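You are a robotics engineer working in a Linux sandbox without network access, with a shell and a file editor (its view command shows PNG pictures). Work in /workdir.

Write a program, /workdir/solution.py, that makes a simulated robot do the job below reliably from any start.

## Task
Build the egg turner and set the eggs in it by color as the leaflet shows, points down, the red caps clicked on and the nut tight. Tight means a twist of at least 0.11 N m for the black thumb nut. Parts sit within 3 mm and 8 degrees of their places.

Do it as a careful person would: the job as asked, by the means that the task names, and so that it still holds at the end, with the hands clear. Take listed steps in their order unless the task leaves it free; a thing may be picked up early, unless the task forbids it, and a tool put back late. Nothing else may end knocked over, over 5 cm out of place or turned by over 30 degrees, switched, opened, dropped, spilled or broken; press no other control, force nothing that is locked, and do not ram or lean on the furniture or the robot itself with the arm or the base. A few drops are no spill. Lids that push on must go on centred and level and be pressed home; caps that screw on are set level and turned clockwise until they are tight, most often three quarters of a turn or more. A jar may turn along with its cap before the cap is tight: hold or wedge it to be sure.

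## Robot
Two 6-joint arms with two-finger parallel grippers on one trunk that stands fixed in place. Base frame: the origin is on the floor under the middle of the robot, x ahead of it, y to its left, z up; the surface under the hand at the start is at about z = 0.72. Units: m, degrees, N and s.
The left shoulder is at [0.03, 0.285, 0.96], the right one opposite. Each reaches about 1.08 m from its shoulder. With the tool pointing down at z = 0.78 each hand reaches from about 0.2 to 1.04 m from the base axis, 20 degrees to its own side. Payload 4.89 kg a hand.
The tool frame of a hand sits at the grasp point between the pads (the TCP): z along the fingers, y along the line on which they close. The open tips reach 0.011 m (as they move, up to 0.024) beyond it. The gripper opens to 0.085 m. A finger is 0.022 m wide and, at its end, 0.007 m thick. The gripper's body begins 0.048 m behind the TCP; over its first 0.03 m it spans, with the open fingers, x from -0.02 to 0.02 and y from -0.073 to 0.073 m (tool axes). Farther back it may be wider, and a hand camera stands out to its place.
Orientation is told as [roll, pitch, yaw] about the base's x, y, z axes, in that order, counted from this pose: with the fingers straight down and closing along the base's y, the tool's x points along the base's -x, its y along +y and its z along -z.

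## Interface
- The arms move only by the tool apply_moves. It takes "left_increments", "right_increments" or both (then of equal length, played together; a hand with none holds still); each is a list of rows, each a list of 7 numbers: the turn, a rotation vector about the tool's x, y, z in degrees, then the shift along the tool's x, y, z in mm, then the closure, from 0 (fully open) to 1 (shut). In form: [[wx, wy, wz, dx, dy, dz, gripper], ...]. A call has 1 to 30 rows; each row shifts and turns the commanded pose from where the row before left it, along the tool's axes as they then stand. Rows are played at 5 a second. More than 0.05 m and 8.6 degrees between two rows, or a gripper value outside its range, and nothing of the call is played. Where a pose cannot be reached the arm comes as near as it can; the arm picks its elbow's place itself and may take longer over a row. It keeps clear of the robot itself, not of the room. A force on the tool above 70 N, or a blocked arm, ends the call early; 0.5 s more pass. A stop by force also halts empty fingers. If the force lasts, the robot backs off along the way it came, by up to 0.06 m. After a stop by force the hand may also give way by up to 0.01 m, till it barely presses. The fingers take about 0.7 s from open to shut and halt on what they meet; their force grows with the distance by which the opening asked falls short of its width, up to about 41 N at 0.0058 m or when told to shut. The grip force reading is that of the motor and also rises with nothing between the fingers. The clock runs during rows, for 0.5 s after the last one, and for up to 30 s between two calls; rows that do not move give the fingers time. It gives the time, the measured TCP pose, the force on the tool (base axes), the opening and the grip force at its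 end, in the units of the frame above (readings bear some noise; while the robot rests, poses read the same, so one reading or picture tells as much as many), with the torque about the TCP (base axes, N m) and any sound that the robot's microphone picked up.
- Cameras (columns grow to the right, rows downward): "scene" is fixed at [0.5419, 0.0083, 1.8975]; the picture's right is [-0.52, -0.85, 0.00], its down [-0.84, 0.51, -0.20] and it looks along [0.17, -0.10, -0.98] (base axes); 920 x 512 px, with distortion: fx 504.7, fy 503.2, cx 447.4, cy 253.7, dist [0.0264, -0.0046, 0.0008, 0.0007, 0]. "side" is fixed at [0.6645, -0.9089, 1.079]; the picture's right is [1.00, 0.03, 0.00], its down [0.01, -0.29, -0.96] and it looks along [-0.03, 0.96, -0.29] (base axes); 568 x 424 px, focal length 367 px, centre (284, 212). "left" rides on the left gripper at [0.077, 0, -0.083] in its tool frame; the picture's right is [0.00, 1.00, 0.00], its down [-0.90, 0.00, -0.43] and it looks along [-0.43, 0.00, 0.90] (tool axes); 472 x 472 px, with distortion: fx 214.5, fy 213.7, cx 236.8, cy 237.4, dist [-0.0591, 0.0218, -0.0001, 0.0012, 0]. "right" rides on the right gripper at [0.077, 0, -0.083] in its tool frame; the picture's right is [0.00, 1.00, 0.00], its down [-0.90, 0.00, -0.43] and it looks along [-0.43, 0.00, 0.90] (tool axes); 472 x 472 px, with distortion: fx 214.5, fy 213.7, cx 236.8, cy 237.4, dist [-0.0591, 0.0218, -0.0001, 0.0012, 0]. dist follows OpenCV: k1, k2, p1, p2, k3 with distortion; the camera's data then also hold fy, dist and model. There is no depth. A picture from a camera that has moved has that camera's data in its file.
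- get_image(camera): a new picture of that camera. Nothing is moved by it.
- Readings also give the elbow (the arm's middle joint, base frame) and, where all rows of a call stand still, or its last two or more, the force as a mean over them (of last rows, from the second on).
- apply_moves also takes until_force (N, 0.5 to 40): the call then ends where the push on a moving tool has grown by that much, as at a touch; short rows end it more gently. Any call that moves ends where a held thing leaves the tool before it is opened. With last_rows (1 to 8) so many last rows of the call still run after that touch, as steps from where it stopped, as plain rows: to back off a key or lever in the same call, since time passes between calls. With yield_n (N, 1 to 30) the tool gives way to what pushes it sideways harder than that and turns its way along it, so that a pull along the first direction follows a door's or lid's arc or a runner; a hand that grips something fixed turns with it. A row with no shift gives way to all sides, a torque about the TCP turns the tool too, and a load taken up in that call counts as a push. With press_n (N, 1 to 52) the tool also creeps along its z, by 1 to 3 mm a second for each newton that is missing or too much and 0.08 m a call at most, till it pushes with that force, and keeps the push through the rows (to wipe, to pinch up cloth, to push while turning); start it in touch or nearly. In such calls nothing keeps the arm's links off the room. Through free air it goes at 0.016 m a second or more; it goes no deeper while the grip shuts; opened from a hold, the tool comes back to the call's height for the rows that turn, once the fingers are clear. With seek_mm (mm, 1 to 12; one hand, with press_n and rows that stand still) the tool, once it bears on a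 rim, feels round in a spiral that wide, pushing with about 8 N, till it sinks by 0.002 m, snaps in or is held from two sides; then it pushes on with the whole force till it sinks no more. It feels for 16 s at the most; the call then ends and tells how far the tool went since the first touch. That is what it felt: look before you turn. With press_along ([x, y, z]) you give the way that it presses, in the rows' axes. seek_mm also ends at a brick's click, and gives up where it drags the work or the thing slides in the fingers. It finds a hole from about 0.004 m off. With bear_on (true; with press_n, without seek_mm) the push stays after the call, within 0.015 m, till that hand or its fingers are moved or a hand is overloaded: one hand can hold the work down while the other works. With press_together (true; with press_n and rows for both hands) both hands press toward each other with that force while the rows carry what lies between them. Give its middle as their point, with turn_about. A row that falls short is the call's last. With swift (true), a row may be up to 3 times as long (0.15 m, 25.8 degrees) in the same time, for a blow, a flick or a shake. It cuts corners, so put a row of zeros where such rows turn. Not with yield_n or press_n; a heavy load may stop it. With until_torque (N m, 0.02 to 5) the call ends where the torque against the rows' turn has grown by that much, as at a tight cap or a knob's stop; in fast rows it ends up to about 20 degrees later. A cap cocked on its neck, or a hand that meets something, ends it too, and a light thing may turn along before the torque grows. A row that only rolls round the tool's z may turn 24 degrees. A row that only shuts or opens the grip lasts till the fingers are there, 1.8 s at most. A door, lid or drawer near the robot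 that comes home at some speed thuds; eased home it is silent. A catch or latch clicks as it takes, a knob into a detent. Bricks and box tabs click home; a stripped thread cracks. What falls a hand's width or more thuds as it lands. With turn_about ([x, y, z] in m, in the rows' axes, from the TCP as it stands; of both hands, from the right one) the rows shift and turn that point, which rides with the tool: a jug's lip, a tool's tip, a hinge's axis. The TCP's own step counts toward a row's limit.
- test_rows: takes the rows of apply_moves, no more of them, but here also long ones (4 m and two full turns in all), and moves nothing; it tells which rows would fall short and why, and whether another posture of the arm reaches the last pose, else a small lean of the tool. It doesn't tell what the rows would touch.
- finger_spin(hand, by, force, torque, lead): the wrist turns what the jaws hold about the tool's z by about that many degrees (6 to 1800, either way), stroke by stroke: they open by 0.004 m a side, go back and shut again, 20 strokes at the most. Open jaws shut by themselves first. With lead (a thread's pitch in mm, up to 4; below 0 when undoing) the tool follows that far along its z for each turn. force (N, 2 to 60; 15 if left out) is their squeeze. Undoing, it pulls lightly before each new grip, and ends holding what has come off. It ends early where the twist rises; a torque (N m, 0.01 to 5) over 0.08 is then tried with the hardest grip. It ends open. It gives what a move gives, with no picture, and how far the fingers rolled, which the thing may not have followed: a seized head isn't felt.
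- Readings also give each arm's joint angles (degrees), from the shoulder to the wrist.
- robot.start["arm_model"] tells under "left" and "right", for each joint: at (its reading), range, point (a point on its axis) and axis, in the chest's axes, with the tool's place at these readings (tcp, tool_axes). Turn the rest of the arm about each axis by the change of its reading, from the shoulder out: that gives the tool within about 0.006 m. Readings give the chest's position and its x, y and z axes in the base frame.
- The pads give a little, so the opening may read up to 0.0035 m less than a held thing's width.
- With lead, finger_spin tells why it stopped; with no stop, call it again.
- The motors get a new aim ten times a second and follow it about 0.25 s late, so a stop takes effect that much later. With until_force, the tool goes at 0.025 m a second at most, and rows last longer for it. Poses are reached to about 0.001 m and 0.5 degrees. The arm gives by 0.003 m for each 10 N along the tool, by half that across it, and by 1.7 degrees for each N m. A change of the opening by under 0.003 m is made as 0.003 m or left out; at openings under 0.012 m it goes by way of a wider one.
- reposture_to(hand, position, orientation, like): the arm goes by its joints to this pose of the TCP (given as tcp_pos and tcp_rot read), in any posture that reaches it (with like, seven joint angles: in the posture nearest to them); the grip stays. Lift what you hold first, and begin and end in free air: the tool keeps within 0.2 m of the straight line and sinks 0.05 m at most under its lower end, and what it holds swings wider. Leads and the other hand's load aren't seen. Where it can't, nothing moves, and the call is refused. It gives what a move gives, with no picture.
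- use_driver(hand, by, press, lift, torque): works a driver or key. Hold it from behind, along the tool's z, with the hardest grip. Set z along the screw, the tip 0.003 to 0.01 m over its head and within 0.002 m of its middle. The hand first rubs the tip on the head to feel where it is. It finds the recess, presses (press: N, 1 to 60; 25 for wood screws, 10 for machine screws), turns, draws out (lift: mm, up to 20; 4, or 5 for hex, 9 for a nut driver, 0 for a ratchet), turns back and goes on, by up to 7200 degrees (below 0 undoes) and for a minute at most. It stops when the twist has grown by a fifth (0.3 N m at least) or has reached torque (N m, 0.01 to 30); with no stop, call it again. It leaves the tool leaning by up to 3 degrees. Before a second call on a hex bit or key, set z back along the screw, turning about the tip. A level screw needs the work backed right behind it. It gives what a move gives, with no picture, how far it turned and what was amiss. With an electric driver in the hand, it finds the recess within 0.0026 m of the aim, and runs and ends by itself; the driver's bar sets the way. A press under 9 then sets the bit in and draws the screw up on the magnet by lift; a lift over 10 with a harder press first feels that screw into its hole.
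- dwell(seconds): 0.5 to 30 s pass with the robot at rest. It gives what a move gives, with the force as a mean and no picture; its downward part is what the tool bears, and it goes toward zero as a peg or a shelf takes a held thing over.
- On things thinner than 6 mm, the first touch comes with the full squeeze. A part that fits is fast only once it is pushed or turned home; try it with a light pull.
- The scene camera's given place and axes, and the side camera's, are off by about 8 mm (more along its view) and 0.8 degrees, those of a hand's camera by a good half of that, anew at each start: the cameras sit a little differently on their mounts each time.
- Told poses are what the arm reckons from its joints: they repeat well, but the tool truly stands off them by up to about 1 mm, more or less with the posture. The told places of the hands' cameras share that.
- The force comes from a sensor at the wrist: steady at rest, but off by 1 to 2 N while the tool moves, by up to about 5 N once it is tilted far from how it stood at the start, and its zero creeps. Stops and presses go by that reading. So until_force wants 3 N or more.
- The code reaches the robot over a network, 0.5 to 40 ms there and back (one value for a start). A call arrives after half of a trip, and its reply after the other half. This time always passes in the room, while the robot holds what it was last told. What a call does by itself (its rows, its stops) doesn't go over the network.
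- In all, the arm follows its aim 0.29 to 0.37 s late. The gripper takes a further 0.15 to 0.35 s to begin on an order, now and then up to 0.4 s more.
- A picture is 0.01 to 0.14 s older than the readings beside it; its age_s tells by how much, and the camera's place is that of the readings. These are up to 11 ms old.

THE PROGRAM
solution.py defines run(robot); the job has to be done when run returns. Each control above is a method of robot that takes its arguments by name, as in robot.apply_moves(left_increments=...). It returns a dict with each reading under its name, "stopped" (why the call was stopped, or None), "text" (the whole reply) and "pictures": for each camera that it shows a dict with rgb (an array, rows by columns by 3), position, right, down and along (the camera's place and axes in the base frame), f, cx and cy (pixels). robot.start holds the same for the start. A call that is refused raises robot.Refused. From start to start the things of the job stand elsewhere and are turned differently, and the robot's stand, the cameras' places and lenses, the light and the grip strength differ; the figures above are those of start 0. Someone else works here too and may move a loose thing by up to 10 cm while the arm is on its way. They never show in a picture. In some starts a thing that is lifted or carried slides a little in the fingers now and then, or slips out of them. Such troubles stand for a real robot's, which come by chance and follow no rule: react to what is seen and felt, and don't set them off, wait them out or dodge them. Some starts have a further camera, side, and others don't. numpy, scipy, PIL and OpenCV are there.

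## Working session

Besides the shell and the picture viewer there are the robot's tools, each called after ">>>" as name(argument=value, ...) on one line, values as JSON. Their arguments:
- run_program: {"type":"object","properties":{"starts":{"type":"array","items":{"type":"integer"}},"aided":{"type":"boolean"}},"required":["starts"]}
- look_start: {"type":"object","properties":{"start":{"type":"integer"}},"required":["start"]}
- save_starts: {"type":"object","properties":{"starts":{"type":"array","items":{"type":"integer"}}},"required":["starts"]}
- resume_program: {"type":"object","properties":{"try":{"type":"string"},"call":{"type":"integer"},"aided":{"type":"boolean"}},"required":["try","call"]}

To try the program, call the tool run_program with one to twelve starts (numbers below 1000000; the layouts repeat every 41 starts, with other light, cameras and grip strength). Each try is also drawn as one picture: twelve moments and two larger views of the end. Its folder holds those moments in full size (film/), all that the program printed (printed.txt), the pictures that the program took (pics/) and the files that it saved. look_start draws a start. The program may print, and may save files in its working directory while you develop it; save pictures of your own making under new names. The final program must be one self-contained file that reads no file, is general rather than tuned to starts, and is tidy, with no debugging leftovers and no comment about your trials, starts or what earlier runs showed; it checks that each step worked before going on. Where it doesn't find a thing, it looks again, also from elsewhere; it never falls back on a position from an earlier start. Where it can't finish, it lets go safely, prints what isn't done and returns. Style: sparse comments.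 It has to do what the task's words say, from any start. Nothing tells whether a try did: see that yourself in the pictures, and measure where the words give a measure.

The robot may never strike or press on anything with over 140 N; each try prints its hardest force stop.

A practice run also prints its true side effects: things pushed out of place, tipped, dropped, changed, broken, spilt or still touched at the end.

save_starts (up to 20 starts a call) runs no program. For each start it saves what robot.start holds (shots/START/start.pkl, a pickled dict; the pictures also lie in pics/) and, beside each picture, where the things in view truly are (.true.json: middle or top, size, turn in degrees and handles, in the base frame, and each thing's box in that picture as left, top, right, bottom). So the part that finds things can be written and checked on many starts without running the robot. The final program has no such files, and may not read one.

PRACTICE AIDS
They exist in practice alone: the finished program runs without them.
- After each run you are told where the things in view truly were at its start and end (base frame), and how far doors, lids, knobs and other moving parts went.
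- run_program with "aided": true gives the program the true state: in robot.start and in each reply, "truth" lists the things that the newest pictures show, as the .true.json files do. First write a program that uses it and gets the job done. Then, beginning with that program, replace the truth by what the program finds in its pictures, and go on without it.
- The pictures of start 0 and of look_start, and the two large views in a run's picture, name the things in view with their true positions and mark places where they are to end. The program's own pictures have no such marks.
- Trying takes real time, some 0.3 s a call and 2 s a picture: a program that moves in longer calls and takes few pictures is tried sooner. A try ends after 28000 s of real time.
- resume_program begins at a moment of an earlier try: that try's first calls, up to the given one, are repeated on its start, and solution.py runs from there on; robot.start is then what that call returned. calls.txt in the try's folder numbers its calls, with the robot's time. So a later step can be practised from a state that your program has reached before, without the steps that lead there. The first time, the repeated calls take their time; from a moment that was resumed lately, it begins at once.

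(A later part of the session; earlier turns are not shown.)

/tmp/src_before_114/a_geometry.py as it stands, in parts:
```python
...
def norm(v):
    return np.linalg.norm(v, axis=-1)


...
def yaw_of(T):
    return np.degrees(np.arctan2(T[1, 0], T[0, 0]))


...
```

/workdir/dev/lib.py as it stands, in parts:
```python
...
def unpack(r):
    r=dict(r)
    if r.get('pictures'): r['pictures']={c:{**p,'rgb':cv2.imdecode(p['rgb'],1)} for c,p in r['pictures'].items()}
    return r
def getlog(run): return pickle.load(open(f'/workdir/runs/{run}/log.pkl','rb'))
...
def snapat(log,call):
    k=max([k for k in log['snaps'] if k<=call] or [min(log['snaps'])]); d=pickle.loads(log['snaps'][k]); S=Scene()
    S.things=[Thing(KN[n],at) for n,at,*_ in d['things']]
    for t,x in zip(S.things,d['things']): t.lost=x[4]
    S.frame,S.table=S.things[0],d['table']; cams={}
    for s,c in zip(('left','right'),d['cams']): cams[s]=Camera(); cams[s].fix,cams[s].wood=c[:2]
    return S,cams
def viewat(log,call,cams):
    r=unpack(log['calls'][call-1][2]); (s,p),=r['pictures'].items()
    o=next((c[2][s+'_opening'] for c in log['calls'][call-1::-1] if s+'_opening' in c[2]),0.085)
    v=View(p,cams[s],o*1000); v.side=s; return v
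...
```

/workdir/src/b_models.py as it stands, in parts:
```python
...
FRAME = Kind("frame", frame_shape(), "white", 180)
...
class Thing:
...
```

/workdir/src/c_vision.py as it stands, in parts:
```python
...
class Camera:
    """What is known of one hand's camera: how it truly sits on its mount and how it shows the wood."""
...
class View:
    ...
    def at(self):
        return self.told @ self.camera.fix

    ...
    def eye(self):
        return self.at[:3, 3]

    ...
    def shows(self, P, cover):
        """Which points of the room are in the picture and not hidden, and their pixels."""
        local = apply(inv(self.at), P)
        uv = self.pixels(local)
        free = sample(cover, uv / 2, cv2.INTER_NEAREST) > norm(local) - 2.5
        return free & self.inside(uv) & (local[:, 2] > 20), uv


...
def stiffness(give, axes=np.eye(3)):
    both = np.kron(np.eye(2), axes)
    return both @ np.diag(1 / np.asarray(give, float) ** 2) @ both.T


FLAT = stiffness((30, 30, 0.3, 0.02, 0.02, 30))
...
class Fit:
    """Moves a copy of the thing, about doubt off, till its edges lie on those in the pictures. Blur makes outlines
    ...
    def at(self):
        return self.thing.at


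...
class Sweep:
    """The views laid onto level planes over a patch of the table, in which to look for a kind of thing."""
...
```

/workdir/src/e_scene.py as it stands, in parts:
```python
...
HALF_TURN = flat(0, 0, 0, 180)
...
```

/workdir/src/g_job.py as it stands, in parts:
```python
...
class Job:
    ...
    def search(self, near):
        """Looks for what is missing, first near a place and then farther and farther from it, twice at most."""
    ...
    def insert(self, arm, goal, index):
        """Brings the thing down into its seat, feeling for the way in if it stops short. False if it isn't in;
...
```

View /tmp/a170.png

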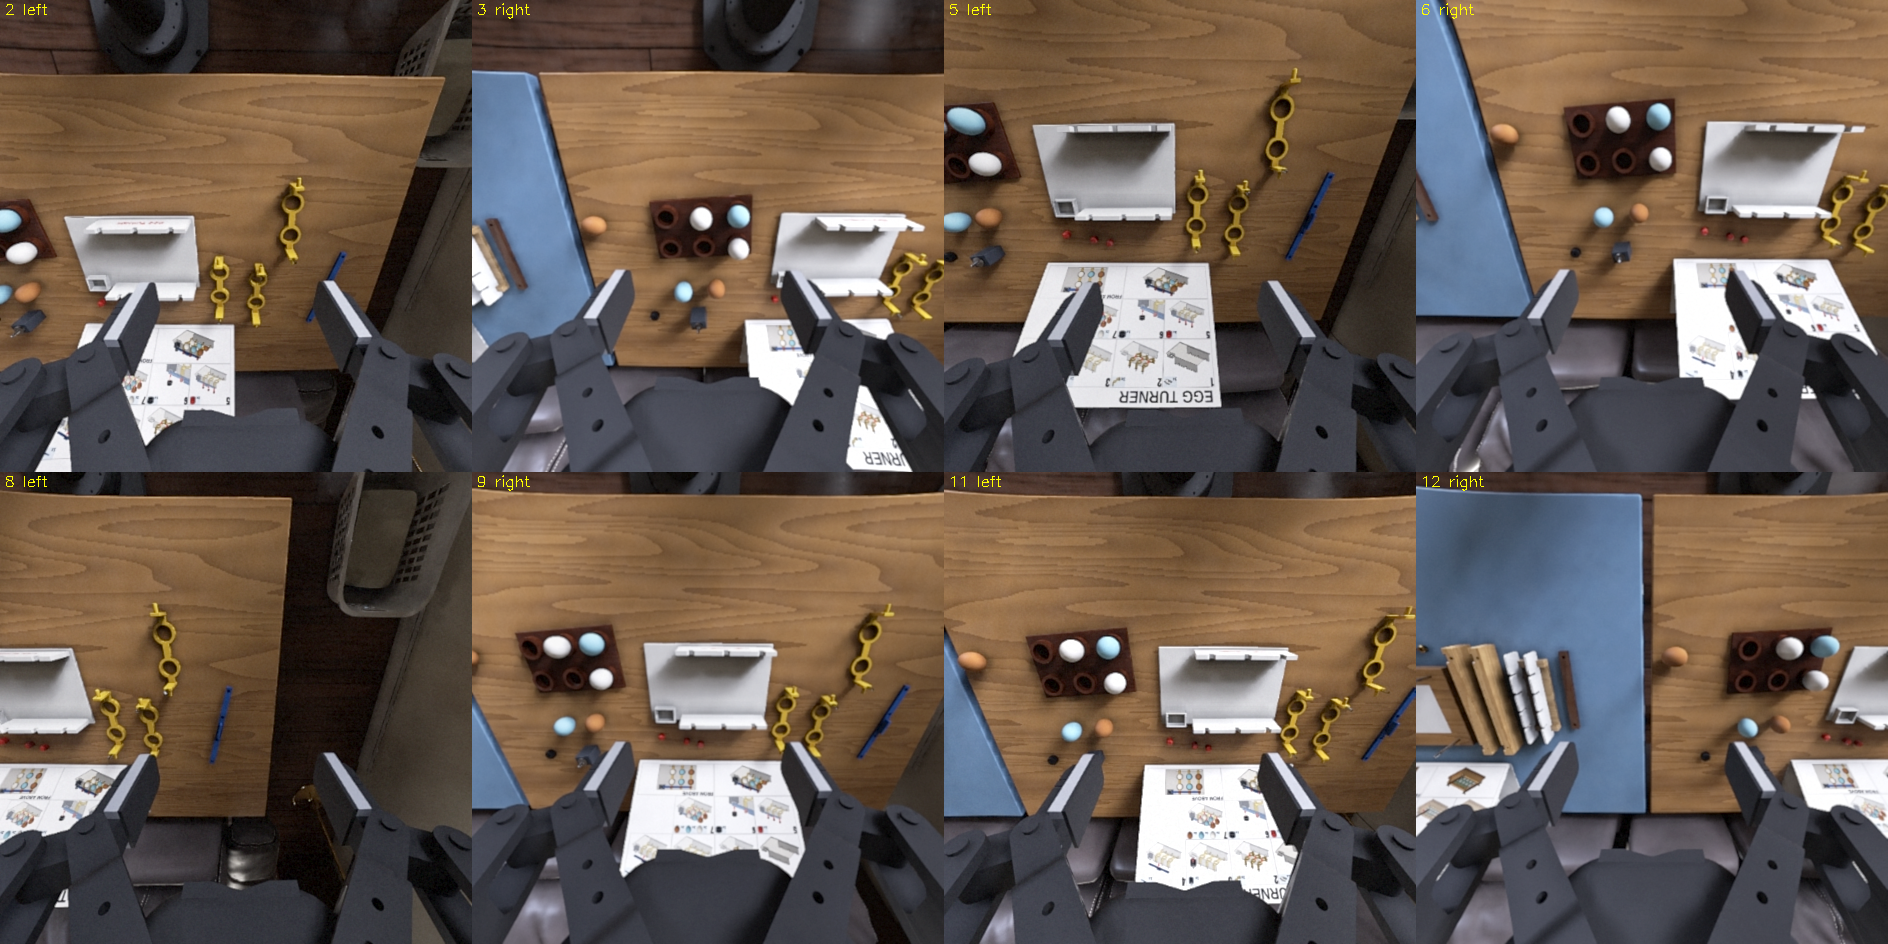

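```bash
cd /workdir; cat > dev/ff.py <<'E'
import sys; sys.path.insert(0,'/workdir/dev'); from lib import *
for run in sys.argv[1:]:
    log=getlog(run); cams={'left':Camera(),'right':Camera()}
    st=unpack(log['start']); V=[View(st['pictures'][s],cams[s],85) for s in ('left','right')]
    for calls in ((2,3),(5,6),(8,9),(11,12)):
        try: V+=[viewat(log,c,cams) for c in calls]
        except Exception: break
        sweep = Sweep(V, [], (300, -600), (1300, 900), 8.0)
        out=[]
        for t,val in sweep.search(FRAME, FRAME.rests, (3, 20, 40), 3, rim=24):
            for flip in (np.eye(4), HALF_TURN):
                f=Fit(Thing(FRAME,t.at@flip),V,FLAT,16,sweep.covers)
                out.append('[%.2f (%d %d %d) %.2f/%.2f]'%(val,*f.at[:2,3],yaw_of(f.at),f.score,f.sharp))
        print(run,len(V),*out)
E
python3 dev/ff.py 020_start170 020_start171 020_start193
```

```text
020_start170 4 [0.42 (736 97 0) 0.15/0.41] [0.42 (736 97 179) 0.16/0.42] [0.41 (694 97 0) 0.38/0.50] [0.41 (694 97 179) 0.35/0.52] [0.26 (1071 226 89) 0.38/0.56] [0.26 (1070 226 -90) 0.37/0.51]
020_start170 6 [0.56 (694 94 0) 0.31/0.42] [0.56 (693 96 179) 0.32/0.48] [0.48 (735 96 0) 0.18/0.45] [0.48 (736 96 -179) 0.18/0.45] [0.32 (1069 266 89) 0.15/0.41] [0.32 (1069 264 -89) 0.16/0.41]
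020_start170 8 [0.57 (692 96 0) 0.33/0.47] [0.57 (693 96 179) 0.29/0.48] [0.49 (735 96 0) 0.17/0.42] [0.49 (736 96 -179) 0.17/0.42] [0.36 (1069 265 89) 0.13/0.39] [0.36 (1069 264 -89) 0.13/0.39]
020_start170 10 [0.58 (694 94 0) 0.37/0.49] [0.58 (693 95 179) 0.31/0.47] [0.50 (735 96 0) 0.17/0.41] [0.50 (734 95 179) 0.19/0.39] [0.37 (1066 -33 98) 0.09/0.28] [0.37 (1066 -32 -81) 0.08/0.28]
020_start171 4 [0.36 (748 41 1) 0.24/0.38] [0.36 (744 43 -179) 0.20/0.34] [0.35 (790 92 88) 0.19/0.35] [0.35 (790 91 -90) 0.17/0.32] [0.34 (791 44 0) 0.09/0.37] [0.34 (792 44 -179) 0.09/0.37]
020_start171 6 [0.43 (745 43 0) 0.22/0.36] [0.43 (746 43 -179) 0.18/0.33] [0.28 (1105 135 88) 0.27/0.43] [0.28 (1105 135 -91) 0.25/0.40] [0.26 (1115 -85 90) 0.30/0.40] [0.26 (1115 -85 -89) 0.28/0.40]
020_start171 8 [0.44 (748 43 0) 0.30/0.41] [0.44 (747 52 179) 0.23/0.37] [0.38 (976 851 130) 0.02/0.27] [0.38 (980 845 -53) 0.02/0.31] [0.29 (1104 135 88) 0.25/0.38] [0.29 (1104 135 -91) 0.22/0.35]
020_start171 10 [0.45 (746 43 0) 0.26/0.38] [0.45 (746 43 -179) 0.20/0.34] [0.38 (976 851 130) 0.02/0.27] [0.38 (980 845 -53) 0.02/0.31] [0.30 (1105 182 89) 0.16/0.33] [0.30 (1105 183 -90) 0.15/0.31]
020_start193 4 [0.43 (746 96 0) 0.24/0.44] [0.43 (746 96 -179) 0.21/0.42] [0.37 (798 96 0) 0.10/0.34] [0.37 (785 96 179) 0.14/0.38] [0.26 (1079 8 87) 0.26/0.44] [0.26 (1082 8 -93) 0.29/0.47]
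020_start193 6 [0.54 (746 95 0) 0.26/0.43] [0.54 (746 96 -179) 0.20/0.41] [0.33 (1116 283 86) 0.15/0.37] [0.33 (1115 283 -93) 0.15/0.34] [0.32 (1048 57 173) 0.15/0.32] [0.32 (1048 59 -7) 0.16/0.33]
020_start193 8 [0.55 (745 96 0) 0.21/0.44] [0.55 (745 107 -179) 0.21/0.43] [0.43 (981 833 115) 0.04/0.28] [0.43 (981 833 -63) 0.04/0.29] [0.42 (1112 276 80) 0.08/0.29] [0.42 (1112 274 -101) 0.08/0.27]
020_start193 10 [0.56 (745 103 0) 0.18/0.38] [0.56 (740 106 178) 0.23/0.42] [0.43 (981 833 115) 0.04/0.28] [0.43 (981 833 -63) 0.04/0.29] [0.43 (1114 273 76) 0.07/0.30] [0.43 (1111 274 -102) 0.07/0.28]
```

```bash
cd /workdir; ls runs | wc -l; ls runs/*/log.pkl | tr '\n' ' '; ls shots | tr '\n' ' '; cat src/b_models.py
```

```text
64
runs/003_start0/log.pkl runs/004_start0/log.pkl runs/005_start14/log.pkl runs/005_start17/log.pkl runs/005_start24/log.pkl runs/005_start25/log.pkl runs/005_start39/log.pkl runs/005_start9/log.pkl runs/006_start0/log.pkl runs/008_start0/log.pkl runs/008_start21/log.pkl runs/009_start0/log.pkl runs/010_start17/log.pkl runs/010_start19/log.pkl runs/011_start19/log.pkl runs/012_start45/log.pkl runs/012_start47/log.pkl runs/012_start55/log.pkl runs/012_start58/log.pkl runs/012_start67/log.pkl runs/012_start77/log.pkl runs/013_start5/log.pkl runs/013_start9/log.pkl runs/014_start8/log.pkl runs/014_start9/log.pkl runs/015_start1/log.pkl runs/015_start8/log.pkl runs/016_start26/log.pkl runs/016_start33/log.pkl runs/017_start111/log.pkl runs/017_start112/log.pkl runs/017_start114/log.pkl runs/017_start118/log.pkl runs/017_start43/log.pkl runs/017_start85/log.pkl runs/017_start89/log.pkl runs/017_start92/log.pkl runs/018_start125/log.pkl runs/018_start139/log.pkl runs/018_start140/log.pkl runs/018_start143/log.pkl runs/018_start145/log.pkl runs/018_start148/log.pkl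 runs/018_start150/log.pkl runs/018_start153/log.pkl runs/018_start155/log.pkl runs/018_start157/log.pkl runs/018_start159/log.pkl runs/018_start162/log.pkl runs/020_start165/log.pkl runs/020_start167/log.pkl runs/020_start168/log.pkl runs/020_start170/log.pkl runs/020_start171/log.pkl runs/020_start174/log.pkl runs/020_start177/log.pkl runs/020_start180/log.pkl runs/020_start183/log.pkl runs/020_start193/log.pkl runs/020_start195/log.pkl runs/020_start201/log.pkl 0 1 10 11 12 13 14 15 16 17 18 19 2 20 21 22 23 24 25 26 27 28 29 3 30 31 32 33 34 35 36 37 38 39 4 5 6 7 8 9 

# ---------------------------------------------------------------- the things

SLOTS = (-35.0, 35.0, 105.0)
EGG_ORDER = ("white", "blue", "brown")
LINK_X, POCKET_Y, RING_X = 75.0, -105.0, 37.0
MOTOR_SEAT, CRADLE_SEAT, TRUNNION, PIN_TOP, STUD_TOP, BAR_SEAT, BAR_TOP = 8.0, 20.0, 35.0, 64.0, 76.0, 66.0, 74.0
EGG_IN_RING, EGG_IN_CUP = 22.6, 38.3
CUPS = [(x, y) for x in (-75.0, 0.0, 75.0) for y in (-37.5, 37.5)]
OPEN = 85.3


def frame_shape():
    solids = [Box((-94.4, 94.4), (-141.8, 141.8), (2.5, 6.4))]
    ends = np.r_[-65.2, np.add.outer(SLOTS, (-4.7, 4.7)).ravel(), 135.2].reshape(-1, 2)
    for s in (1, -1):
        solids += [Box((s * 79.6, s * 88.1), (-65.2, 135.2), (6.4, 51))]
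        solids += [Box((s * 79.6, s * 88.1), end, (51, 62)) for end in ends]
        solids += [Box(LINK_X + s * np.array([15.6, 19]), POCKET_Y + np.array([-24, 24]), (6.4, 22)),
                   Box(LINK_X + np.array([-15.6, 15.6]), POCKET_Y + s * np.array([20.6, 24]), (6.4, 22))]
    return Shape(solids, step=3.0)


def cradle_shape():
    solids = [Box((-15, 15), (-7, 7), (0, 8)), Tube(3, (45, PIN_TOP), pose(X * LINK_X))]
    for s in (1, -1):
        solids += [Tube(23, (0, 8), pose(X * s * RING_X), bore=17), Box((s * 59, s * 72), (-7, 7), (0, 8)),
                   Box((s * 72, s * 78), (-9, 9), (0, 45)), Tube(3.5, (s * 78, s * 94), pose(Z * TRUNNION, turn(Y * 90)))]
    return Shape(solids)


def finger_drop(opening):
    """How much farther the pads stand out than when the jaws are wide open."""
    return np.sqrt(57.5 ** 2 - (opening / 2 - 5.65) ** 2) - 44


def pad_boxes(opening):
    h, d = opening / 2, finger_drop(opening)
    return [Box((-9.7, 9.7), (s * (h - 0.35), s * (h + 7.85)), (d - 26.5, d + 11.05)) for s in (1, -1)]


@functools.lru_cache(None)
def gripper_shape(opening):
    h, d = opening / 2, finger_drop(opening)
    solids = pad_boxes(opening) + [Box((-21, 21), (-38, 38), (-98, -53)), Tube(40, (-190, -96))]
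    crank = np.array([0, 30.6, -83.5])
    knuckle = crank + turn(X * (37.8 - 1.04 * h)) @ Y * 31.8
    for s in (1, -1):
        solids += [Box((-8, 8), (s * (h + 7), s * (h + 14)), (d - 27, d - 6)),
                   Box((-14, 14), (s * (h + 2), s * (h + 31)), (d - 46, d - 26))]
        for a, b, half in (((0, 13.2, -77.5), (0, h + 7.5, d - 33.5), 19.5), (knuckle, (0, h + 25.5, d - 40), 14),
                           (crank, knuckle, 14)):
            a, b = np.multiply([a, b], (1, s, 1))
            solids.append(Box((-half, half), (-6.8, 6.8), (-6, norm(b - a) + 6), pose(a, turn(swing(Z, b - a)))))
    return Shape(solids, step=4.0)


class Kind:
    """Period is the turn after which it looks the same (0: round); rests are the ways it can lie, and from its tips
    it sinks into a more upright one; above steel it has not its own colour; slant is how far off level (as a sine)
    the jaws may close on it."""

    def __init__(self, name, shape, colour, period, rests=(), tips=(), steel=np.inf):
        self.name, self.shape, self.colour, self.period, self.steel = name, shape, colour, period, steel
        self.rests, self.tips = ([pose(Z * -(shape.points @ R[2]).min(), R) for R in map(turn, turns)]
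                                 for turns in (((0, 0, 0), *rests), tips))
        self.slant = 0.52 if shape.round else 0.76
        if not shape.round:
            self.rests[0] = np.eye(4)


EGG_SHAPE = Shape([Ovoid(21.4, 28.5, 0.07)])
PADS = Kind("pads", Shape(pad_boxes(OPEN), step=1.0), "black", 180)
FRAME = Kind("frame", frame_shape(), "white", 180)
LEAFLET = Kind("leaflet", Shape([Box((0, 9), (-205, 205), (0, 300), pose(R=turn(Y * 30))),
                                 Box((5, 180), (-205, 205), (0, 3))], step=8.0), "white", 360)
BOARD = Kind("egg board", Shape([Box((-110, 110), (-72, 72), (0, 8))]
                                + [Tube(24, (8, 24), pose((x, y, 0)), bore=18) for x, y in CUPS], step=3.0), "board", 180)
CRADLE = Kind("cradle", cradle_shape(), "yellow", 180, [X * 110.7, X * -110.7], [X * 43, X * -43, X * 137, X * -137], 45.1)
MOTOR = Kind("motor", Shape([Box((-19.5, 19.5), (-14.4, 14.4), (0, 51.7)), Tube(11, (51.7, 57.6), rims=(57.6,)),
                             Tube(3, (57.6, STUD_TOP), rims=(STUD_TOP,))], step=1.5),
             "black", 180, [X * 90, Y * 90], steel=51.8)
BAR = Kind("link bar", Shape([Box((-114, 114), (-7, 7), (0, 7)), Box((-20, 20), (-3, 3), (7, 22))],
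                             [circle((x, 0, 7), 3.75, 1.2) for x in (-105, -35, 35, 105)]), "navy", 180, [X * 90])
CAP = Kind("cap", Shape([Tube(7.8, (0, 12.5)), Tube(4.8, (12.5, 15.6), rims=(15.6,))], [circle((0, 0, 0), 3, 1.0)], step=1.0),
           "red", 0, [Y * 90, Y * 180])
NUT = Kind("thumb nut", Shape([Tube(12.8, (0, 12.2)), Tube(11.8, (12.2, 13.6), bore=3, rims=(13.6,))], step=1.0),
           "black", 0, [Y * 90])
EGGS = [Kind(colour + " egg", EGG_SHAPE, colour, 0, [Y * 90]) for colour in EGG_ORDER]


class Thing:
    def __init__(self, kind, at):
        self.kind, self.shape, self.at = kind, kind.shape, at
        self.base, self.seat, self.lost, self.misses = None, None, False, 0

    @property
    def middle(self):
        return apply(self.at, self.shape.centre)

    @property
    def lean(self):
        return angle(self.at[:3, 2], Z)

    @property
    def points(self):
        return apply(self.at, self.shape.few)

    def distance(self, P):
        return self.shape.distance(apply(inv(self.at), P))
```

```bash
cd /workdir; cat src/d_arm.py; cat dev/wrap.py; cat dev/tr.sh
```

```text
# ---------------------------------------------------------------- arms

DOWN = np.diag([-1.0, 1.0, -1.0])
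UPPER_ARM, FOREARM, WRIST_OFFSET, WRIST_LINK, HAND = 425.0, 392.0, 134.0, 100.0, 242.0


def hand_pose(p, yaw=0.0, pitch=0.0):
    """Pitch leans the hand about its closing axis; above zero the camera's side goes down."""
    return pose(p, turn(Z * yaw) @ turn(Y * -pitch) @ DOWN)


def backed(T, by):
    """A tool pose moved up as steeply as the plane between its jaws allows."""
    return shifted(T, unit(Z - T[2, 1] * T[:3, 1]) * by)


class Arm:
    """Joints stick a little short of their aim, so moves are counted from between the pose asked and the one reached."""

    def __init__(self, robot, side):
        self.robot, self.side = robot, side
        self.sign = 1 if side == "left" else -1
        base = robot.start["arm_model"][side]["point"][0]
        self.shoulder = 1000 * (np.array(base) + robot.start["chest position"])
        self.camera, self.bias, self.miss, self.closure = Camera(), np.zeros(6), np.zeros(6), 0.0
        self.held, self.hold, self.gripped, self.heard = None, None, 0.0, ""
        self.read(robot.start)

    def read(self, reply):
        R = Rotation.from_euler("xyz", reply[self.side + "_tcp_rot"], degrees=True).as_matrix() @ DOWN
        self.reply, self.reading = reply, pose(1000 * np.array(reply[self.side + "_tcp_pos"]), R)
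        self.opening = 1000 * reply[self.side + "_opening"]
        self.heard += str(reply.get("heard") or "")
        if self.held:
            self.held.at = self.now @ self.hold

    @property
    def now(self):
        return moved(self.reading, self.bias)

    def look(self):
        """Takes a picture; its camera's place also trims the readings of the tool's pose."""
        view = View(self.robot.get_image(camera=self.side)["pictures"][self.side], self.camera, self.opening)
        self.bias = difference(view.tool, self.reading)
        if self.held:
            self.held.at = self.now @ self.hold
        return view

    def solve(self, T):
        """Inverse kinematics: the reach left over, the wrist's roll, the arm's azimuth and its joints' places."""
        z = T[:3, 2]
        wrist = T[:3, 3] - HAND * z - self.shoulder
        azimuth = np.arctan2(wrist[1], wrist[0]) + self.sign * np.arcsin(WRIST_OFFSET / max(norm(wrist[:2]), 150))
        out, across = np.array([[np.cos(azimuth), np.sin(azimuth), 0], [-np.sin(azimuth), np.cos(azimuth), 0]])
        link = unit(np.cross(z, across))
        end = wrist - WRIST_LINK * link
        span = np.hypot(end @ out, end[2])
        roll = -np.degrees(np.arctan2(link @ T[:3, 1], -link @ T[:3, 0]))
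        slack = min(UPPER_ARM + FOREARM - span, span - 220, 300 * (0.85 - abs(z @ across)))
        lift = np.arctan2(end[2], end @ out) + np.arccos(
            np.clip((span ** 2 + UPPER_ARM ** 2 - FOREARM ** 2) / (2 * span * UPPER_ARM), -1, 1))
        elbow = UPPER_ARM * (np.cos(lift) * out + np.sin(lift) * Z)
        joints = self.shoulder + np.array([wrist, end, end + self.sign * WRIST_OFFSET * across, elbow])
        return slack, roll, np.degrees(azimuth), joints

    def reaches(self, T, slack=2.0):
        left, roll = self.solve(T)[:2]
        return left >= slack and abs(roll) <= 171

    def within_reach(self, T, slack=3.0):
        for _ in range(4):
            left = self.solve(T)[0]
            if left >= slack - 0.3 or norm(T[:2, 3] - self.shoulder[:2]) < 600:
                break
            T = shifted(T, unit((self.shoulder - T[:3, 3]) * (1, 1, 0)) * (slack - left))
        return T

    def coordinates(self, T):
        """Place, lean and yaw of a pose, the yaw counted the way the wrist can turn."""
        lean = swing(-Z, T[:3, 2])
        yaw = yaw_of(turn(-lean) @ T[:3, :3] @ DOWN)
        _, roll, azimuth, _ = self.solve(T)
        return np.r_[T[:3, 3], lean[:2], azimuth + roll + wrap(yaw - azimuth - roll)]

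    @staticmethod
    def pose_at(c):
        return pose(c[:3], turn([c[3], c[4], 0]) @ turn(Z * c[5]) @ DOWN)

    def between(self, A, B, step=45.0, spin=8.0):
        a, b = self.coordinates(A), self.coordinates(B)
        count = int(np.ceil(max(norm((b - a)[:3]) / step, (norm((b - a)[3:5]) + abs((b - a)[5])) / spin, 1e-6)))
        return [self.within_reach(self.pose_at(a + (b - a) * k / count), 0.5) for k in range(1, count)] + [B]

    def rows(self, poses):
        out, last = [], moved(self.now, 0.7 * self.miss)
        for T in poses:
            step = inv(last) @ T
            w = turn_of(step[:3, :3])
            parts = int(np.ceil(max(norm(step[:3, 3]) / 49.5, norm(w) / 8.5, 1e-6)))
            for k in range(parts):
                shift = turn(w * k / parts).T @ step[:3, 3] / parts
                out.append([*np.round(np.r_[w / parts, shift], 5).tolist(), self.closure])
            last = T
        return out

    def still(self, count):
        return [[0, 0, 0, 0, 0, 0, self.closure]] * count

    def note(self, reply, asked=None):
        self.read(reply)
        reached = asked is not None and not reply["stopped"] and within(asked, self.now, 3, 1.2)
        self.miss = difference(asked, self.now) if reached else np.zeros(6)

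    def play(self, poses, partner=None, **options):
        """Moves through the poses; partner is the other arm with its poses. Gives why it stopped, if it did."""
        paths = dict([(self, poses)] + ([partner] if partner else []))
        plans = {arm: arm.rows(path) for arm, path in paths.items()}
        count = max(map(len, plans.values())) + 1
        for start in range(0, count, 30):
            batch = {arm.side + "_increments": (rows + arm.still(count))[start:min(count, start + 30)]
                     for arm, rows in plans.items()}
            reply = self.robot.apply_moves(**batch, **options)
            for arm, path in paths.items():
                arm.note(reply, path[-1])
            if reply["stopped"]:
                break
        return reply["stopped"]

    def go(self, T, step=45.0, **options):
        return self.play(self.between(self.now, T, step), **options)

    def rise(self, height):
        """Goes up; open jaws keep to their plane so as not to brush what lies between them."""
        return self.play([self.within_reach((raised if self.held else backed)(self.now, h), 1.0)
                          for h in np.linspace(0, height, int(height / 30) + 2)[1:]])

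    def shape_jaws(self, opening):
        self.closure = float(np.clip(1 - opening / OPEN, 0, 1))

    def jaws(self, opening):
        self.shape_jaws(opening)
        asked = moved(self.now, self.miss)
        self.note(self.robot.apply_moves(**{self.side + "_increments": self.still(1)}), asked)

    def press(self, force, rows, **options):
        down = (self.now[:3, :3].T @ -Z).tolist()
        self.note(self.robot.apply_moves(**{self.side + "_increments": self.still(rows)}, press_n=force,
                                         press_along=down, **options))

    def spin(self, degrees, torque, pitch):
        """Turns what is between the jaws clockwise and leaves them open. Gives why it stopped, if it did."""
        self.note(self.robot.finger_spin(hand=self.side, by=degrees, force=15, torque=torque, lead=pitch))
        self.shape_jaws(self.opening)
        return self.reply["stopped"] or ""


# ---------------------------------------------------------------- dev only
import pickle as _pickle, time as _time, traceback as _tb, os as _os
np.set_printoptions(precision=2, suppress=True, linewidth=220)
_LOG, _SNAPS, _TRACE, _JOB = [], {}, [], []
_KINDS = {k.name: k for k in [FRAME, LEAFLET, *LOOKS]}


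def _say(*a):
    t = _JOB[0].active.reply['time_s'] if _JOB else 0
    _TRACE.append(f'[{len(_LOG)} {t}] ' + ' '.join(str(x) for x in a))
    if _os.environ.get('ECHO'): print(_TRACE[-1])


def _pack(r):
    r = dict(r)
    if r.get('pictures'):
        r['pictures'] = {c: {**p, 'rgb': cv2.imencode('.png', np.ascontiguousarray(p['rgb']))[1]} for c, p in r['pictures'].items() if c in ('left', 'right')}
    return r


class _Robot:
    def __init__(self, robot):
        self.robot, self.start, self.Refused = robot, robot.start, robot.Refused

    def __getattr__(self, name):
        def call(**kw):
            try:
                r = getattr(self.robot, name)(**kw)
            except self.Refused as e:
                _LOG.append((name, kw, {'refused': str(e)})); _say('REFUSED', name, e); raise
            _LOG.append((name, kw, r if REPLAY else _pack(r)))
            opts = {k: v for k, v in kw.items() if 'increments' not in k and k != 'press_along'}
            extra = {k: v for k, v in r.items() if not k.startswith(('left', 'right', 'chest')) and k not in ('text', 'pictures', 'truth', 'time_s') and v}
            extra.pop('stops so far', 0)
            if name != 'get_image' and (extra or opts):
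                s = 'right' if 'right_increments' in kw or kw.get('hand') == 'right' else 'left'
                lines = [l for l in r['text'].split('\n') if not l.startswith(('left', 'right', 'chest', 'time_s'))]
                _say('  ', name, opts, 'z %.1f' % (1000 * r[s + '_tcp_pos'][2]), 'F', r[s + '_ft_force'], 'open', r[s + '_opening'], ' | '.join(l[:70] if 'as was asked' in l else l for l in lines))
            return r
        return call


def _snap(job):
    idx = lambda t: None if t is None else next(i for i, x in enumerate(job.scene.things) if x is t)
    return _pickle.dumps(dict(things=[(t.kind.name, t.at, idx(t.base), t.seat, t.lost) for t in job.scene.things], table=job.scene.table,
        cams=[(a.camera.fix, a.camera.wood, a.bias, a.closure, idx(a.held), a.hold, getattr(a, 'gripped', 0)) for a in job.arms],
        active=job.arms.index(job.active), steps=[idx(s.thing) for s in job.steps], fast=[s.fast for s in job.steps]))


def _restore(job, blob):
    d = _pickle.loads(blob); sc = job.scene
    sc.things = [Thing(_KINDS[n], at) for n, at, *_ in d['things']]; get = lambda i: None if i is None else sc.things[i]
    for t, (_, _, b, seat, lost) in zip(sc.things, d['things']): t.base, t.seat, t.lost = get(b), seat, lost
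    sc.table, sc.frame, sc.leaflet = d['table'], sc.of(FRAME)[0], (sc.of(LEAFLET) or [None])[0]
    for a, c in zip(job.arms, d['cams']): a.camera.fix, a.camera.wood, a.bias, a.closure, h, a.hold, a.gripped = c; a.held = get(h)
    job.active, job.steps = job.arms[d['active']], leaflet_steps(sc.frame)
    for k, (s, i) in enumerate(zip(job.steps, d['steps'])):
        s.thing = get(i); s.fast = d['fast'][k] if 'fast' in d else s.fast or i is not None
        if 'fast' not in d and s.thing and not s.kind.period: sc.move(s.thing, s.pose(0))


def _rel(job, t):
    T = inv(job.scene.frame.at) @ t.at
    return f'{t.kind.name} {T[:3, 3]} lean {swing(Z, T[:3, 2])[:2]}' + (f' yaw {yaw_of(T):.1f}' if t.kind.period else '')


def _hook(cls, name, before=None, after=None):
    f = getattr(cls, name)
    def g(self, *a, **k):
        x = before(self, *a, **k) if before else None
        r = f(self, *a, **k)
        if after: after(self, r, x, *a, **k)
        return r
    setattr(cls, name, g)


def _attempt(job, step):
    _SNAPS[len(_LOG)] = _snap(job); _say('=== ATTEMPT', step.name)


_best_fit = best_fit
def best_fit(thing, views, prior, doubt, covers):
    f = _best_fit(thing, views, prior, doubt, covers)
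    if len(views) == 1 or prior is not FLAT or thing.kind is FRAME or _os.environ.get('ALLFITS'):
        _say(f'   fit {thing.kind.name} score {f.score:.2f} sharp {f.sharp:.2f} seen {f.seen:.2f} moved', f.thing.middle - thing.middle, turn_of(f.at[:3, :3] @ thing.at[:3, :3].T))
    return f


_hook(Job, '__init__', after=lambda j, r, x, *a: _JOB.insert(0, j))
_hook(Job, 'attempt', _attempt)
_hook(Job, 'pick', lambda j, p: _say(f' pick {p.arm.side} cost {p.cost:.1f} at', p.grasp[:3, 3], f'lean {angle(p.grasp[:3, 2], -Z):.0f} roll {p.arm.solve(p.grasp)[1]:.0f} thing lean {p.thing.lean:.0f}'),
      lambda j, r, x, p: _say(f' gripped {p.arm.gripped:.1f} force', p.arm.reply[p.arm.side + '_finger_force']))
_hook(Job, 'lower', after=lambda j, r, x, arm, *a, **k: _say(f' lowered to {r:.1f}', _rel(j, arm.held)))
_hook(Job, 'line_up', after=lambda j, r, x, arm, *a: _say(' lined up', r, _rel(j, arm.held)))
_hook(Job, 'insert', after=lambda j, r, x, arm, *a: _say(' inserted', r, _rel(j, arm.held)))
_hook(Job, 'slid', lambda j, arm, v: arm.held.at, lambda j, r, x, arm, v: r and _say(' SLID', arm.now[:3, :3].T @ (arm.held.middle - apply(x, arm.held.shape.centre)), arm.now[:3, :3].T @ difference(arm.held.at, x)[3:]))
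_hook(Job, 'review', lambda j: (_SNAPS.__setitem__(len(_LOG), _snap(j)), _say('=== REVIEW')), lambda j, r, x: [_say('  ', s.name, s.done, s.thing and _rel(j, s.thing)) for s in j.steps])
_hook(Job, 'rearrange', lambda j, t: (_SNAPS.setdefault(len(_LOG), _snap(j)), _say('== REARRANGE', t.kind.name, t.middle, f'lean {t.lean:.0f}')))
_hook(Job, 'take_bearings', after=lambda j, r, x: _say('== BEARINGS', j.scene.frame.at[:2, 3], yaw_of(j.scene.frame.at)))
_hook(Job, 'set_down', lambda j, *a: _say('== SET DOWN'))
_hook(Job, 'put', lambda j, arm, *a: arm.held, lambda j, r, t, *a: _say(' put', _rel(j, t)))
_hook(Job, 'search', lambda j, p, *a: j.scene.missing() and _say(' search', p, [k.name for k in j.scene.missing()]))
_hook(Scene, 'add', lambda s, t: _say('  add', t.kind.name, t.middle, f'lean {t.lean:.0f} yaw {yaw_of(t.at):.0f}'))
_hook(Mishap, '__init__', lambda m, *a: _say('!!! MISHAP', *a))
_run = run
RESUME = REPLAY = None


def run(robot):
    t0, r = _time.process_time(), _Robot(robot)
    if RESUME:
        old = _pickle.load(open(f'/workdir/runs/{RESUME[0]}/log.pkl', 'rb'))
        r.start = {**old['start'], **{k: v for k, v in robot.start.items() if k != 'pictures'}}
        Job.survey = lambda j: _restore(j, old['snaps'][RESUME[1]])
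    try:
        _run(r)
    except Exception:
        _say(_tb.format_exc()); print(_tb.format_exc()[-200:])
    _say('END cpu %.0f' % (_time.process_time() - t0))
    if not REPLAY:
        _pickle.dump(dict(start=r.start if RESUME else _pack(r.start), calls=_LOG, snaps=_SNAPS, resume=RESUME), open('log.pkl', 'wb'))
        open('trace.txt', 'w').write('\n'.join(_TRACE) + '\n')
#!/bin/bash
# tr.sh run from to : condensed trace
awk -F'[][ ]' -v a=$2 -v b=$3 '$2>=a && $2<=b' /workdir/runs/$1/trace.txt | sed 's/ *|* *stops so far: [0-9]*, the hardest at [0-9]* N//' | grep -v "  fit \|gripped\|lined up True\|inserted True\|apply_moves.*open [0-9.]* *$\|until_force': 5} z" | sed 's/; the commanded pose.*//' | cut -c1-170
```

```bash
cd /workdir; cat > dev/ff2.py <<'E'
import sys; sys.path.insert(0,'/workdir/dev'); from lib import *
ROUGH=stiffness((30,30,5,0.8,0.8,30))
known={'020_start170':(694,95),'020_start171':(746,43),'020_start193':(746,96)}
for path in sorted(glob.glob('runs/0*/log.pkl'))[int(sys.argv[1])::2]:
    run=path.split('/')[1]
    log=getlog(run)
    if log.get('resume') or run<'008': continue
    cams={'left':Camera(),'right':Camera()}
    true=np.array(known[run]) if run in known else snapat(log,0)[0].frame.at[:2,3]
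    t0=time.time()
    st=unpack(log['start']); V=[View(st['pictures'][s],cams[s],85) for s in ('left','right')]
    V+=[viewat(log,c,cams) for c in (2,3)]
    sweep = Sweep(V, [], (300, -600), (1300, 900), 8.0)
    out=[]
    for t,val in sweep.search(FRAME, FRAME.rests, (3, 20, 40), 4, rim=24):
        o=[]
        for flip in (np.eye(4), HALF_TURN):
            fs=[Fit(Thing(FRAME,t.at@flip),[v],ROUGH,16,[c]) for v,c in zip(V,sweep.covers) if v.shows(t.points,c)[0].mean()>0.4]
            o.append(sum(f.score*f.seen for f in fs)/(sum(f.seen for f in fs)+0.3))
        out.append('[%s %.2f %.2f/%.2f]'%('T' if norm(t.at[:2,3]-true)<20 else '~' if norm(t.at[:2,3]-true)<120 else 'x',val,*o))
    print(run,*out,'%.1fs'%(time.time()-t0),flush=True)
E
python3 dev/ff2.py 0 > /tmp/o0 2>&1 & python3 dev/ff2.py 1 > /tmp/o1 2>&1; wait; sort /tmp/o0 /tmp/o1
```

```text
       ^^^^^^^
       ^^^^^^^
    if log.get('resume') or run<'008': continue
    if log.get('resume') or run<'008': continue
  File "/workdir/dev/ff2.py", line 7, in <module>
  File "/workdir/dev/ff2.py", line 7, in <module>
AttributeError: 'list' object has no attribute 'get'
AttributeError: 'list' object has no attribute 'get'
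Traceback (most recent call last):
Traceback (most recent call last):
```

```bash
cd /workdir; sed -i "s/    log=getlog(run)/    if run<'008': continue\n    log=getlog(run)/" dev/ff2.py; python3 dev/ff2.py 0 > /tmp/o0 2>&1 & python3 dev/ff2.py 1 > /tmp/o1 2>&1; wait; sort /tmp/o0 /tmp/o1
```

```text
                                                   ~~~^^^^^^^^^^^^^^
                                                   ~~~^^^^^^^^^^^^^^
                                                   ~~~~~~^^^^^^^
                                                   ~~~~~~^^^^^^^
    k=max([k for k in log['snaps'] if k<=call] or [min(log['snaps'])]); d=pickle.loads(log['snaps'][k]); S=Scene()
    k=max([k for k in log['snaps'] if k<=call] or [min(log['snaps'])]); d=pickle.loads(log['snaps'][k]); S=Scene()
    true=np.array(known[run]) if run in known else snapat(log,0)[0].frame.at[:2,3]
    true=np.array(known[run]) if run in known else snapat(log,0)[0].frame.at[:2,3]
  File "/workdir/dev/ff2.py", line 10, in <module>
  File "/workdir/dev/ff2.py", line 10, in <module>
  File "/workdir/dev/lib.py", line 41, in snapat
  File "/workdir/dev/lib.py", line 41, in snapat
008_start0 [~ 0.40 0.35/0.32] [T 0.38 0.61/0.80] [~ 0.34 0.10/0.10] [x 0.32 0.23/0.12] 2.5s
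008_start21 [T 0.35 0.62/0.78] [~ 0.34 0.23/0.22] [~ 0.34 0.19/0.20] [~ 0.34 0.29/0.38] 2.6s
010_start17 [~ 0.39 0.31/0.28] [T 0.36 0.63/0.81] [~ 0.34 0.24/0.20] [~ 0.33 0.28/0.20] 2.4s
010_start19 [T 0.40 0.81/0.66] [~ 0.34 0.35/0.32] [~ 0.33 0.24/0.18] [x 0.29 0.39/0.25] 2.0s
012_start45 [T 0.37 0.66/0.78] [~ 0.34 0.30/0.29] [~ 0.33 0.23/0.21] [~ 0.33 0.25/0.24] 2.7s
012_start47 [T 0.44 0.63/0.81] [~ 0.37 0.35/0.32] [x 0.32 0.25/0.27] [x 0.30 0.08/0.07] 1.9s
012_start55 [T 0.43 0.56/0.79] [x 0.30 0.18/0.20] [x 0.26 0.21/0.23] [x 0.22 0.05/0.07] 1.6s
012_start58 [~ 0.37 0.44/0.43] [T 0.36 0.66/0.79] [~ 0.34 0.09/0.11] [x 0.28 0.02/0.01] 1.9s
012_start67 [~ 0.36 0.16/0.11] [T 0.33 0.62/0.82] [~ 0.33 0.25/0.25] [~ 0.32 0.27/0.24] 2.1s
012_start77 [T 0.38 0.82/0.64] [~ 0.35 0.43/0.36] [~ 0.35 0.28/0.28] [x 0.24 0.23/0.22] 1.8s
Traceback (most recent call last):
Traceback (most recent call last):
ValueError: min() iterable argument is empty
ValueError: min() iterable argument is empty
```

```bash
cd /workdir; sed -i "s/if log.get('resume') or run<'008': continue/if log.get('resume') or (not log['snaps'] and run not in known) or run<'013': continue/" dev/ff2.py; python3 dev/ff2.py 0 > /tmp/o0 2>&1 & python3 dev/ff2.py 1 > /tmp/o1 2>&1; wait; sort /tmp/o0 /tmp/o1
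```

```text
015_start1 [T 0.40 0.62/0.83] [~ 0.37 0.20/0.22] [~ 0.37 0.17/0.20] [x 0.29 0.42/0.43] 2.2s
015_start8 [T 0.38 0.82/0.65] [~ 0.37 0.25/0.27] [~ 0.36 0.22/0.15] [x 0.26 0.43/0.41] 1.9s
016_start26 [T 0.36 0.63/0.82] [~ 0.36 0.26/0.31] [~ 0.35 0.24/0.20] [x 0.26 0.53/0.42] 2.3s
016_start33 [~ 0.37 0.47/0.42] [T 0.36 0.80/0.63] [~ 0.31 0.26/0.25] [x 0.28 0.30/0.29] 1.9s
017_start111 [T 0.41 0.65/0.81] [~ 0.35 0.35/0.32] [x 0.28 0.36/0.36] [x 0.27 0.23/0.21] 1.9s
017_start112 [T 0.35 0.80/0.63] [~ 0.32 0.23/0.20] [~ 0.30 0.18/0.18] [~ 0.30 0.26/0.27] 2.0s
017_start114 [T 0.40 0.81/0.65] [~ 0.36 0.07/0.10] [~ 0.36 0.27/0.30] [x 0.35 0.36/0.33] 2.0s
017_start118 [~ 0.38 0.26/0.21] [T 0.37 0.63/0.78] [x 0.36 0.13/0.06] [~ 0.35 0.24/0.14] 2.1s
017_start43 [~ 0.39 0.41/0.36] [T 0.37 0.80/0.60] [~ 0.37 0.25/0.26] [x 0.23 0.34/0.37] 1.7s
017_start85 [T 0.42 0.63/0.80] [~ 0.35 0.20/0.18] [~ 0.35 0.07/0.09] [x 0.31 0.19/0.16] 2.2s
017_start89 [T 0.44 0.76/0.54] [x 0.30 0.24/0.22] [x 0.28 0.32/0.33] [x 0.27 0.01/0.01] 1.5s
017_start92 [T 0.38 0.60/0.80] [~ 0.35 0.17/0.15] [~ 0.35 0.31/0.29] [x 0.32 0.24/0.22] 1.9s
018_start125 [~ 0.37 0.24/0.21] [T 0.36 0.58/0.79] [~ 0.34 0.17/0.19] [~ 0.31 0.09/0.06] 2.5s
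018_start139 [T 0.36 0.82/0.67] [~ 0.36 0.20/0.17] [~ 0.34 0.25/0.27] [~ 0.31 0.17/0.13] 2.3s
018_start140 [~ 0.40 0.12/0.11] [T 0.38 0.80/0.66] [~ 0.36 0.28/0.24] [~ 0.33 0.38/0.37] 2.4s
018_start143 [T 0.42 0.81/0.67] [x 0.24 0.14/0.13] [x 0.21 0.30/0.30] [x 0.21 0.16/0.14] 1.7s
018_start145 [T 0.38 0.54/0.68] [~ 0.37 0.41/0.37] [~ 0.32 0.35/0.40] [~ 0.32 0.08/0.06] 2.1s
018_start148 [T 0.36 0.67/0.77] [~ 0.35 0.34/0.29] [~ 0.32 0.20/0.21] [~ 0.31 0.11/0.10] 2.1s
018_start150 [T 0.44 0.80/0.61] [~ 0.38 0.24/0.23] [~ 0.38 0.24/0.19] [x 0.26 0.28/0.27] 2.2s
018_start153 [T 0.36 0.64/0.80] [~ 0.35 0.22/0.19] [x 0.25 0.36/0.35] [x 0.20 0.00/0.00] 1.7s
018_start155 [T 0.42 0.84/0.66] [~ 0.41 0.25/0.24] [~ 0.38 0.30/0.26] [x 0.27 0.22/0.21] 2.1s
018_start157 [T 0.47 0.84/0.64] [x 0.29 0.04/0.05] [x 0.28 0.29/0.30] [x 0.26 0.27/0.27] 1.6s
018_start159 [~ 0.36 0.29/0.23] [~ 0.35 0.24/0.21] [T 0.34 0.61/0.78] [~ 0.32 0.27/0.22] 2.1s
018_start162 [T 0.45 0.83/0.61] [x 0.26 0.25/0.22] [x 0.25 0.23/0.22] [x 0.25 0.07/0.07] 1.6s
020_start165 [T 0.38 0.66/0.82] [~ 0.37 0.19/0.18] [~ 0.35 0.22/0.24] [~ 0.32 0.10/0.08] 2.2s
020_start167 [~ 0.40 0.24/0.30] [T 0.40 0.83/0.67] [x 0.30 0.37/0.35] [x 0.26 0.27/0.29] 2.1s
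020_start168 [T 0.42 0.63/0.80] [~ 0.39 0.14/0.14] [x 0.39 0.24/0.40] [~ 0.36 0.32/0.29] 2.0s
020_start170 [~ 0.42 0.28/0.29] [T 0.41 0.79/0.63] [x 0.26 0.44/0.39] [x 0.24 0.14/0.14] 1.6s
020_start171 [T 0.36 0.73/0.58] [~ 0.35 0.40/0.37] [~ 0.34 0.23/0.24] [x 0.25 0.45/0.43] 2.0s
020_start174 [T 0.41 0.78/0.62] [~ 0.37 0.31/0.32] [~ 0.36 0.36/0.33] [x 0.27 0.26/0.29] 1.8s
020_start177 [T 0.46 0.80/0.63] [x 0.38 0.04/0.07] [x 0.37 0.30/0.27] [~ 0.35 0.05/0.05] 2.0s
020_start180 [~ 0.41 0.41/0.35] [~ 0.40 0.10/0.06] [T 0.38 0.61/0.81] [x 0.25 0.32/0.36] 1.7s
020_start183 [T 0.38 0.82/0.67] [~ 0.37 0.18/0.16] [~ 0.37 0.36/0.33] [x 0.29 0.27/0.26] 2.1s
020_start193 [T 0.43 0.81/0.65] [~ 0.37 0.29/0.33] [x 0.26 0.07/0.16] [x 0.25 0.24/0.27] 2.0s
020_start195 [T 0.41 0.77/0.62] [x 0.25 0.14/0.07] [x 0.22 0.34/0.30] [x 0.21 0.02/0.03] 1.8s
020_start201 [T 0.37 0.80/0.64] [~ 0.36 0.16/0.17] [x 0.28 0.04/0.02] [x 0.28 0.35/0.28] 1.8s
```

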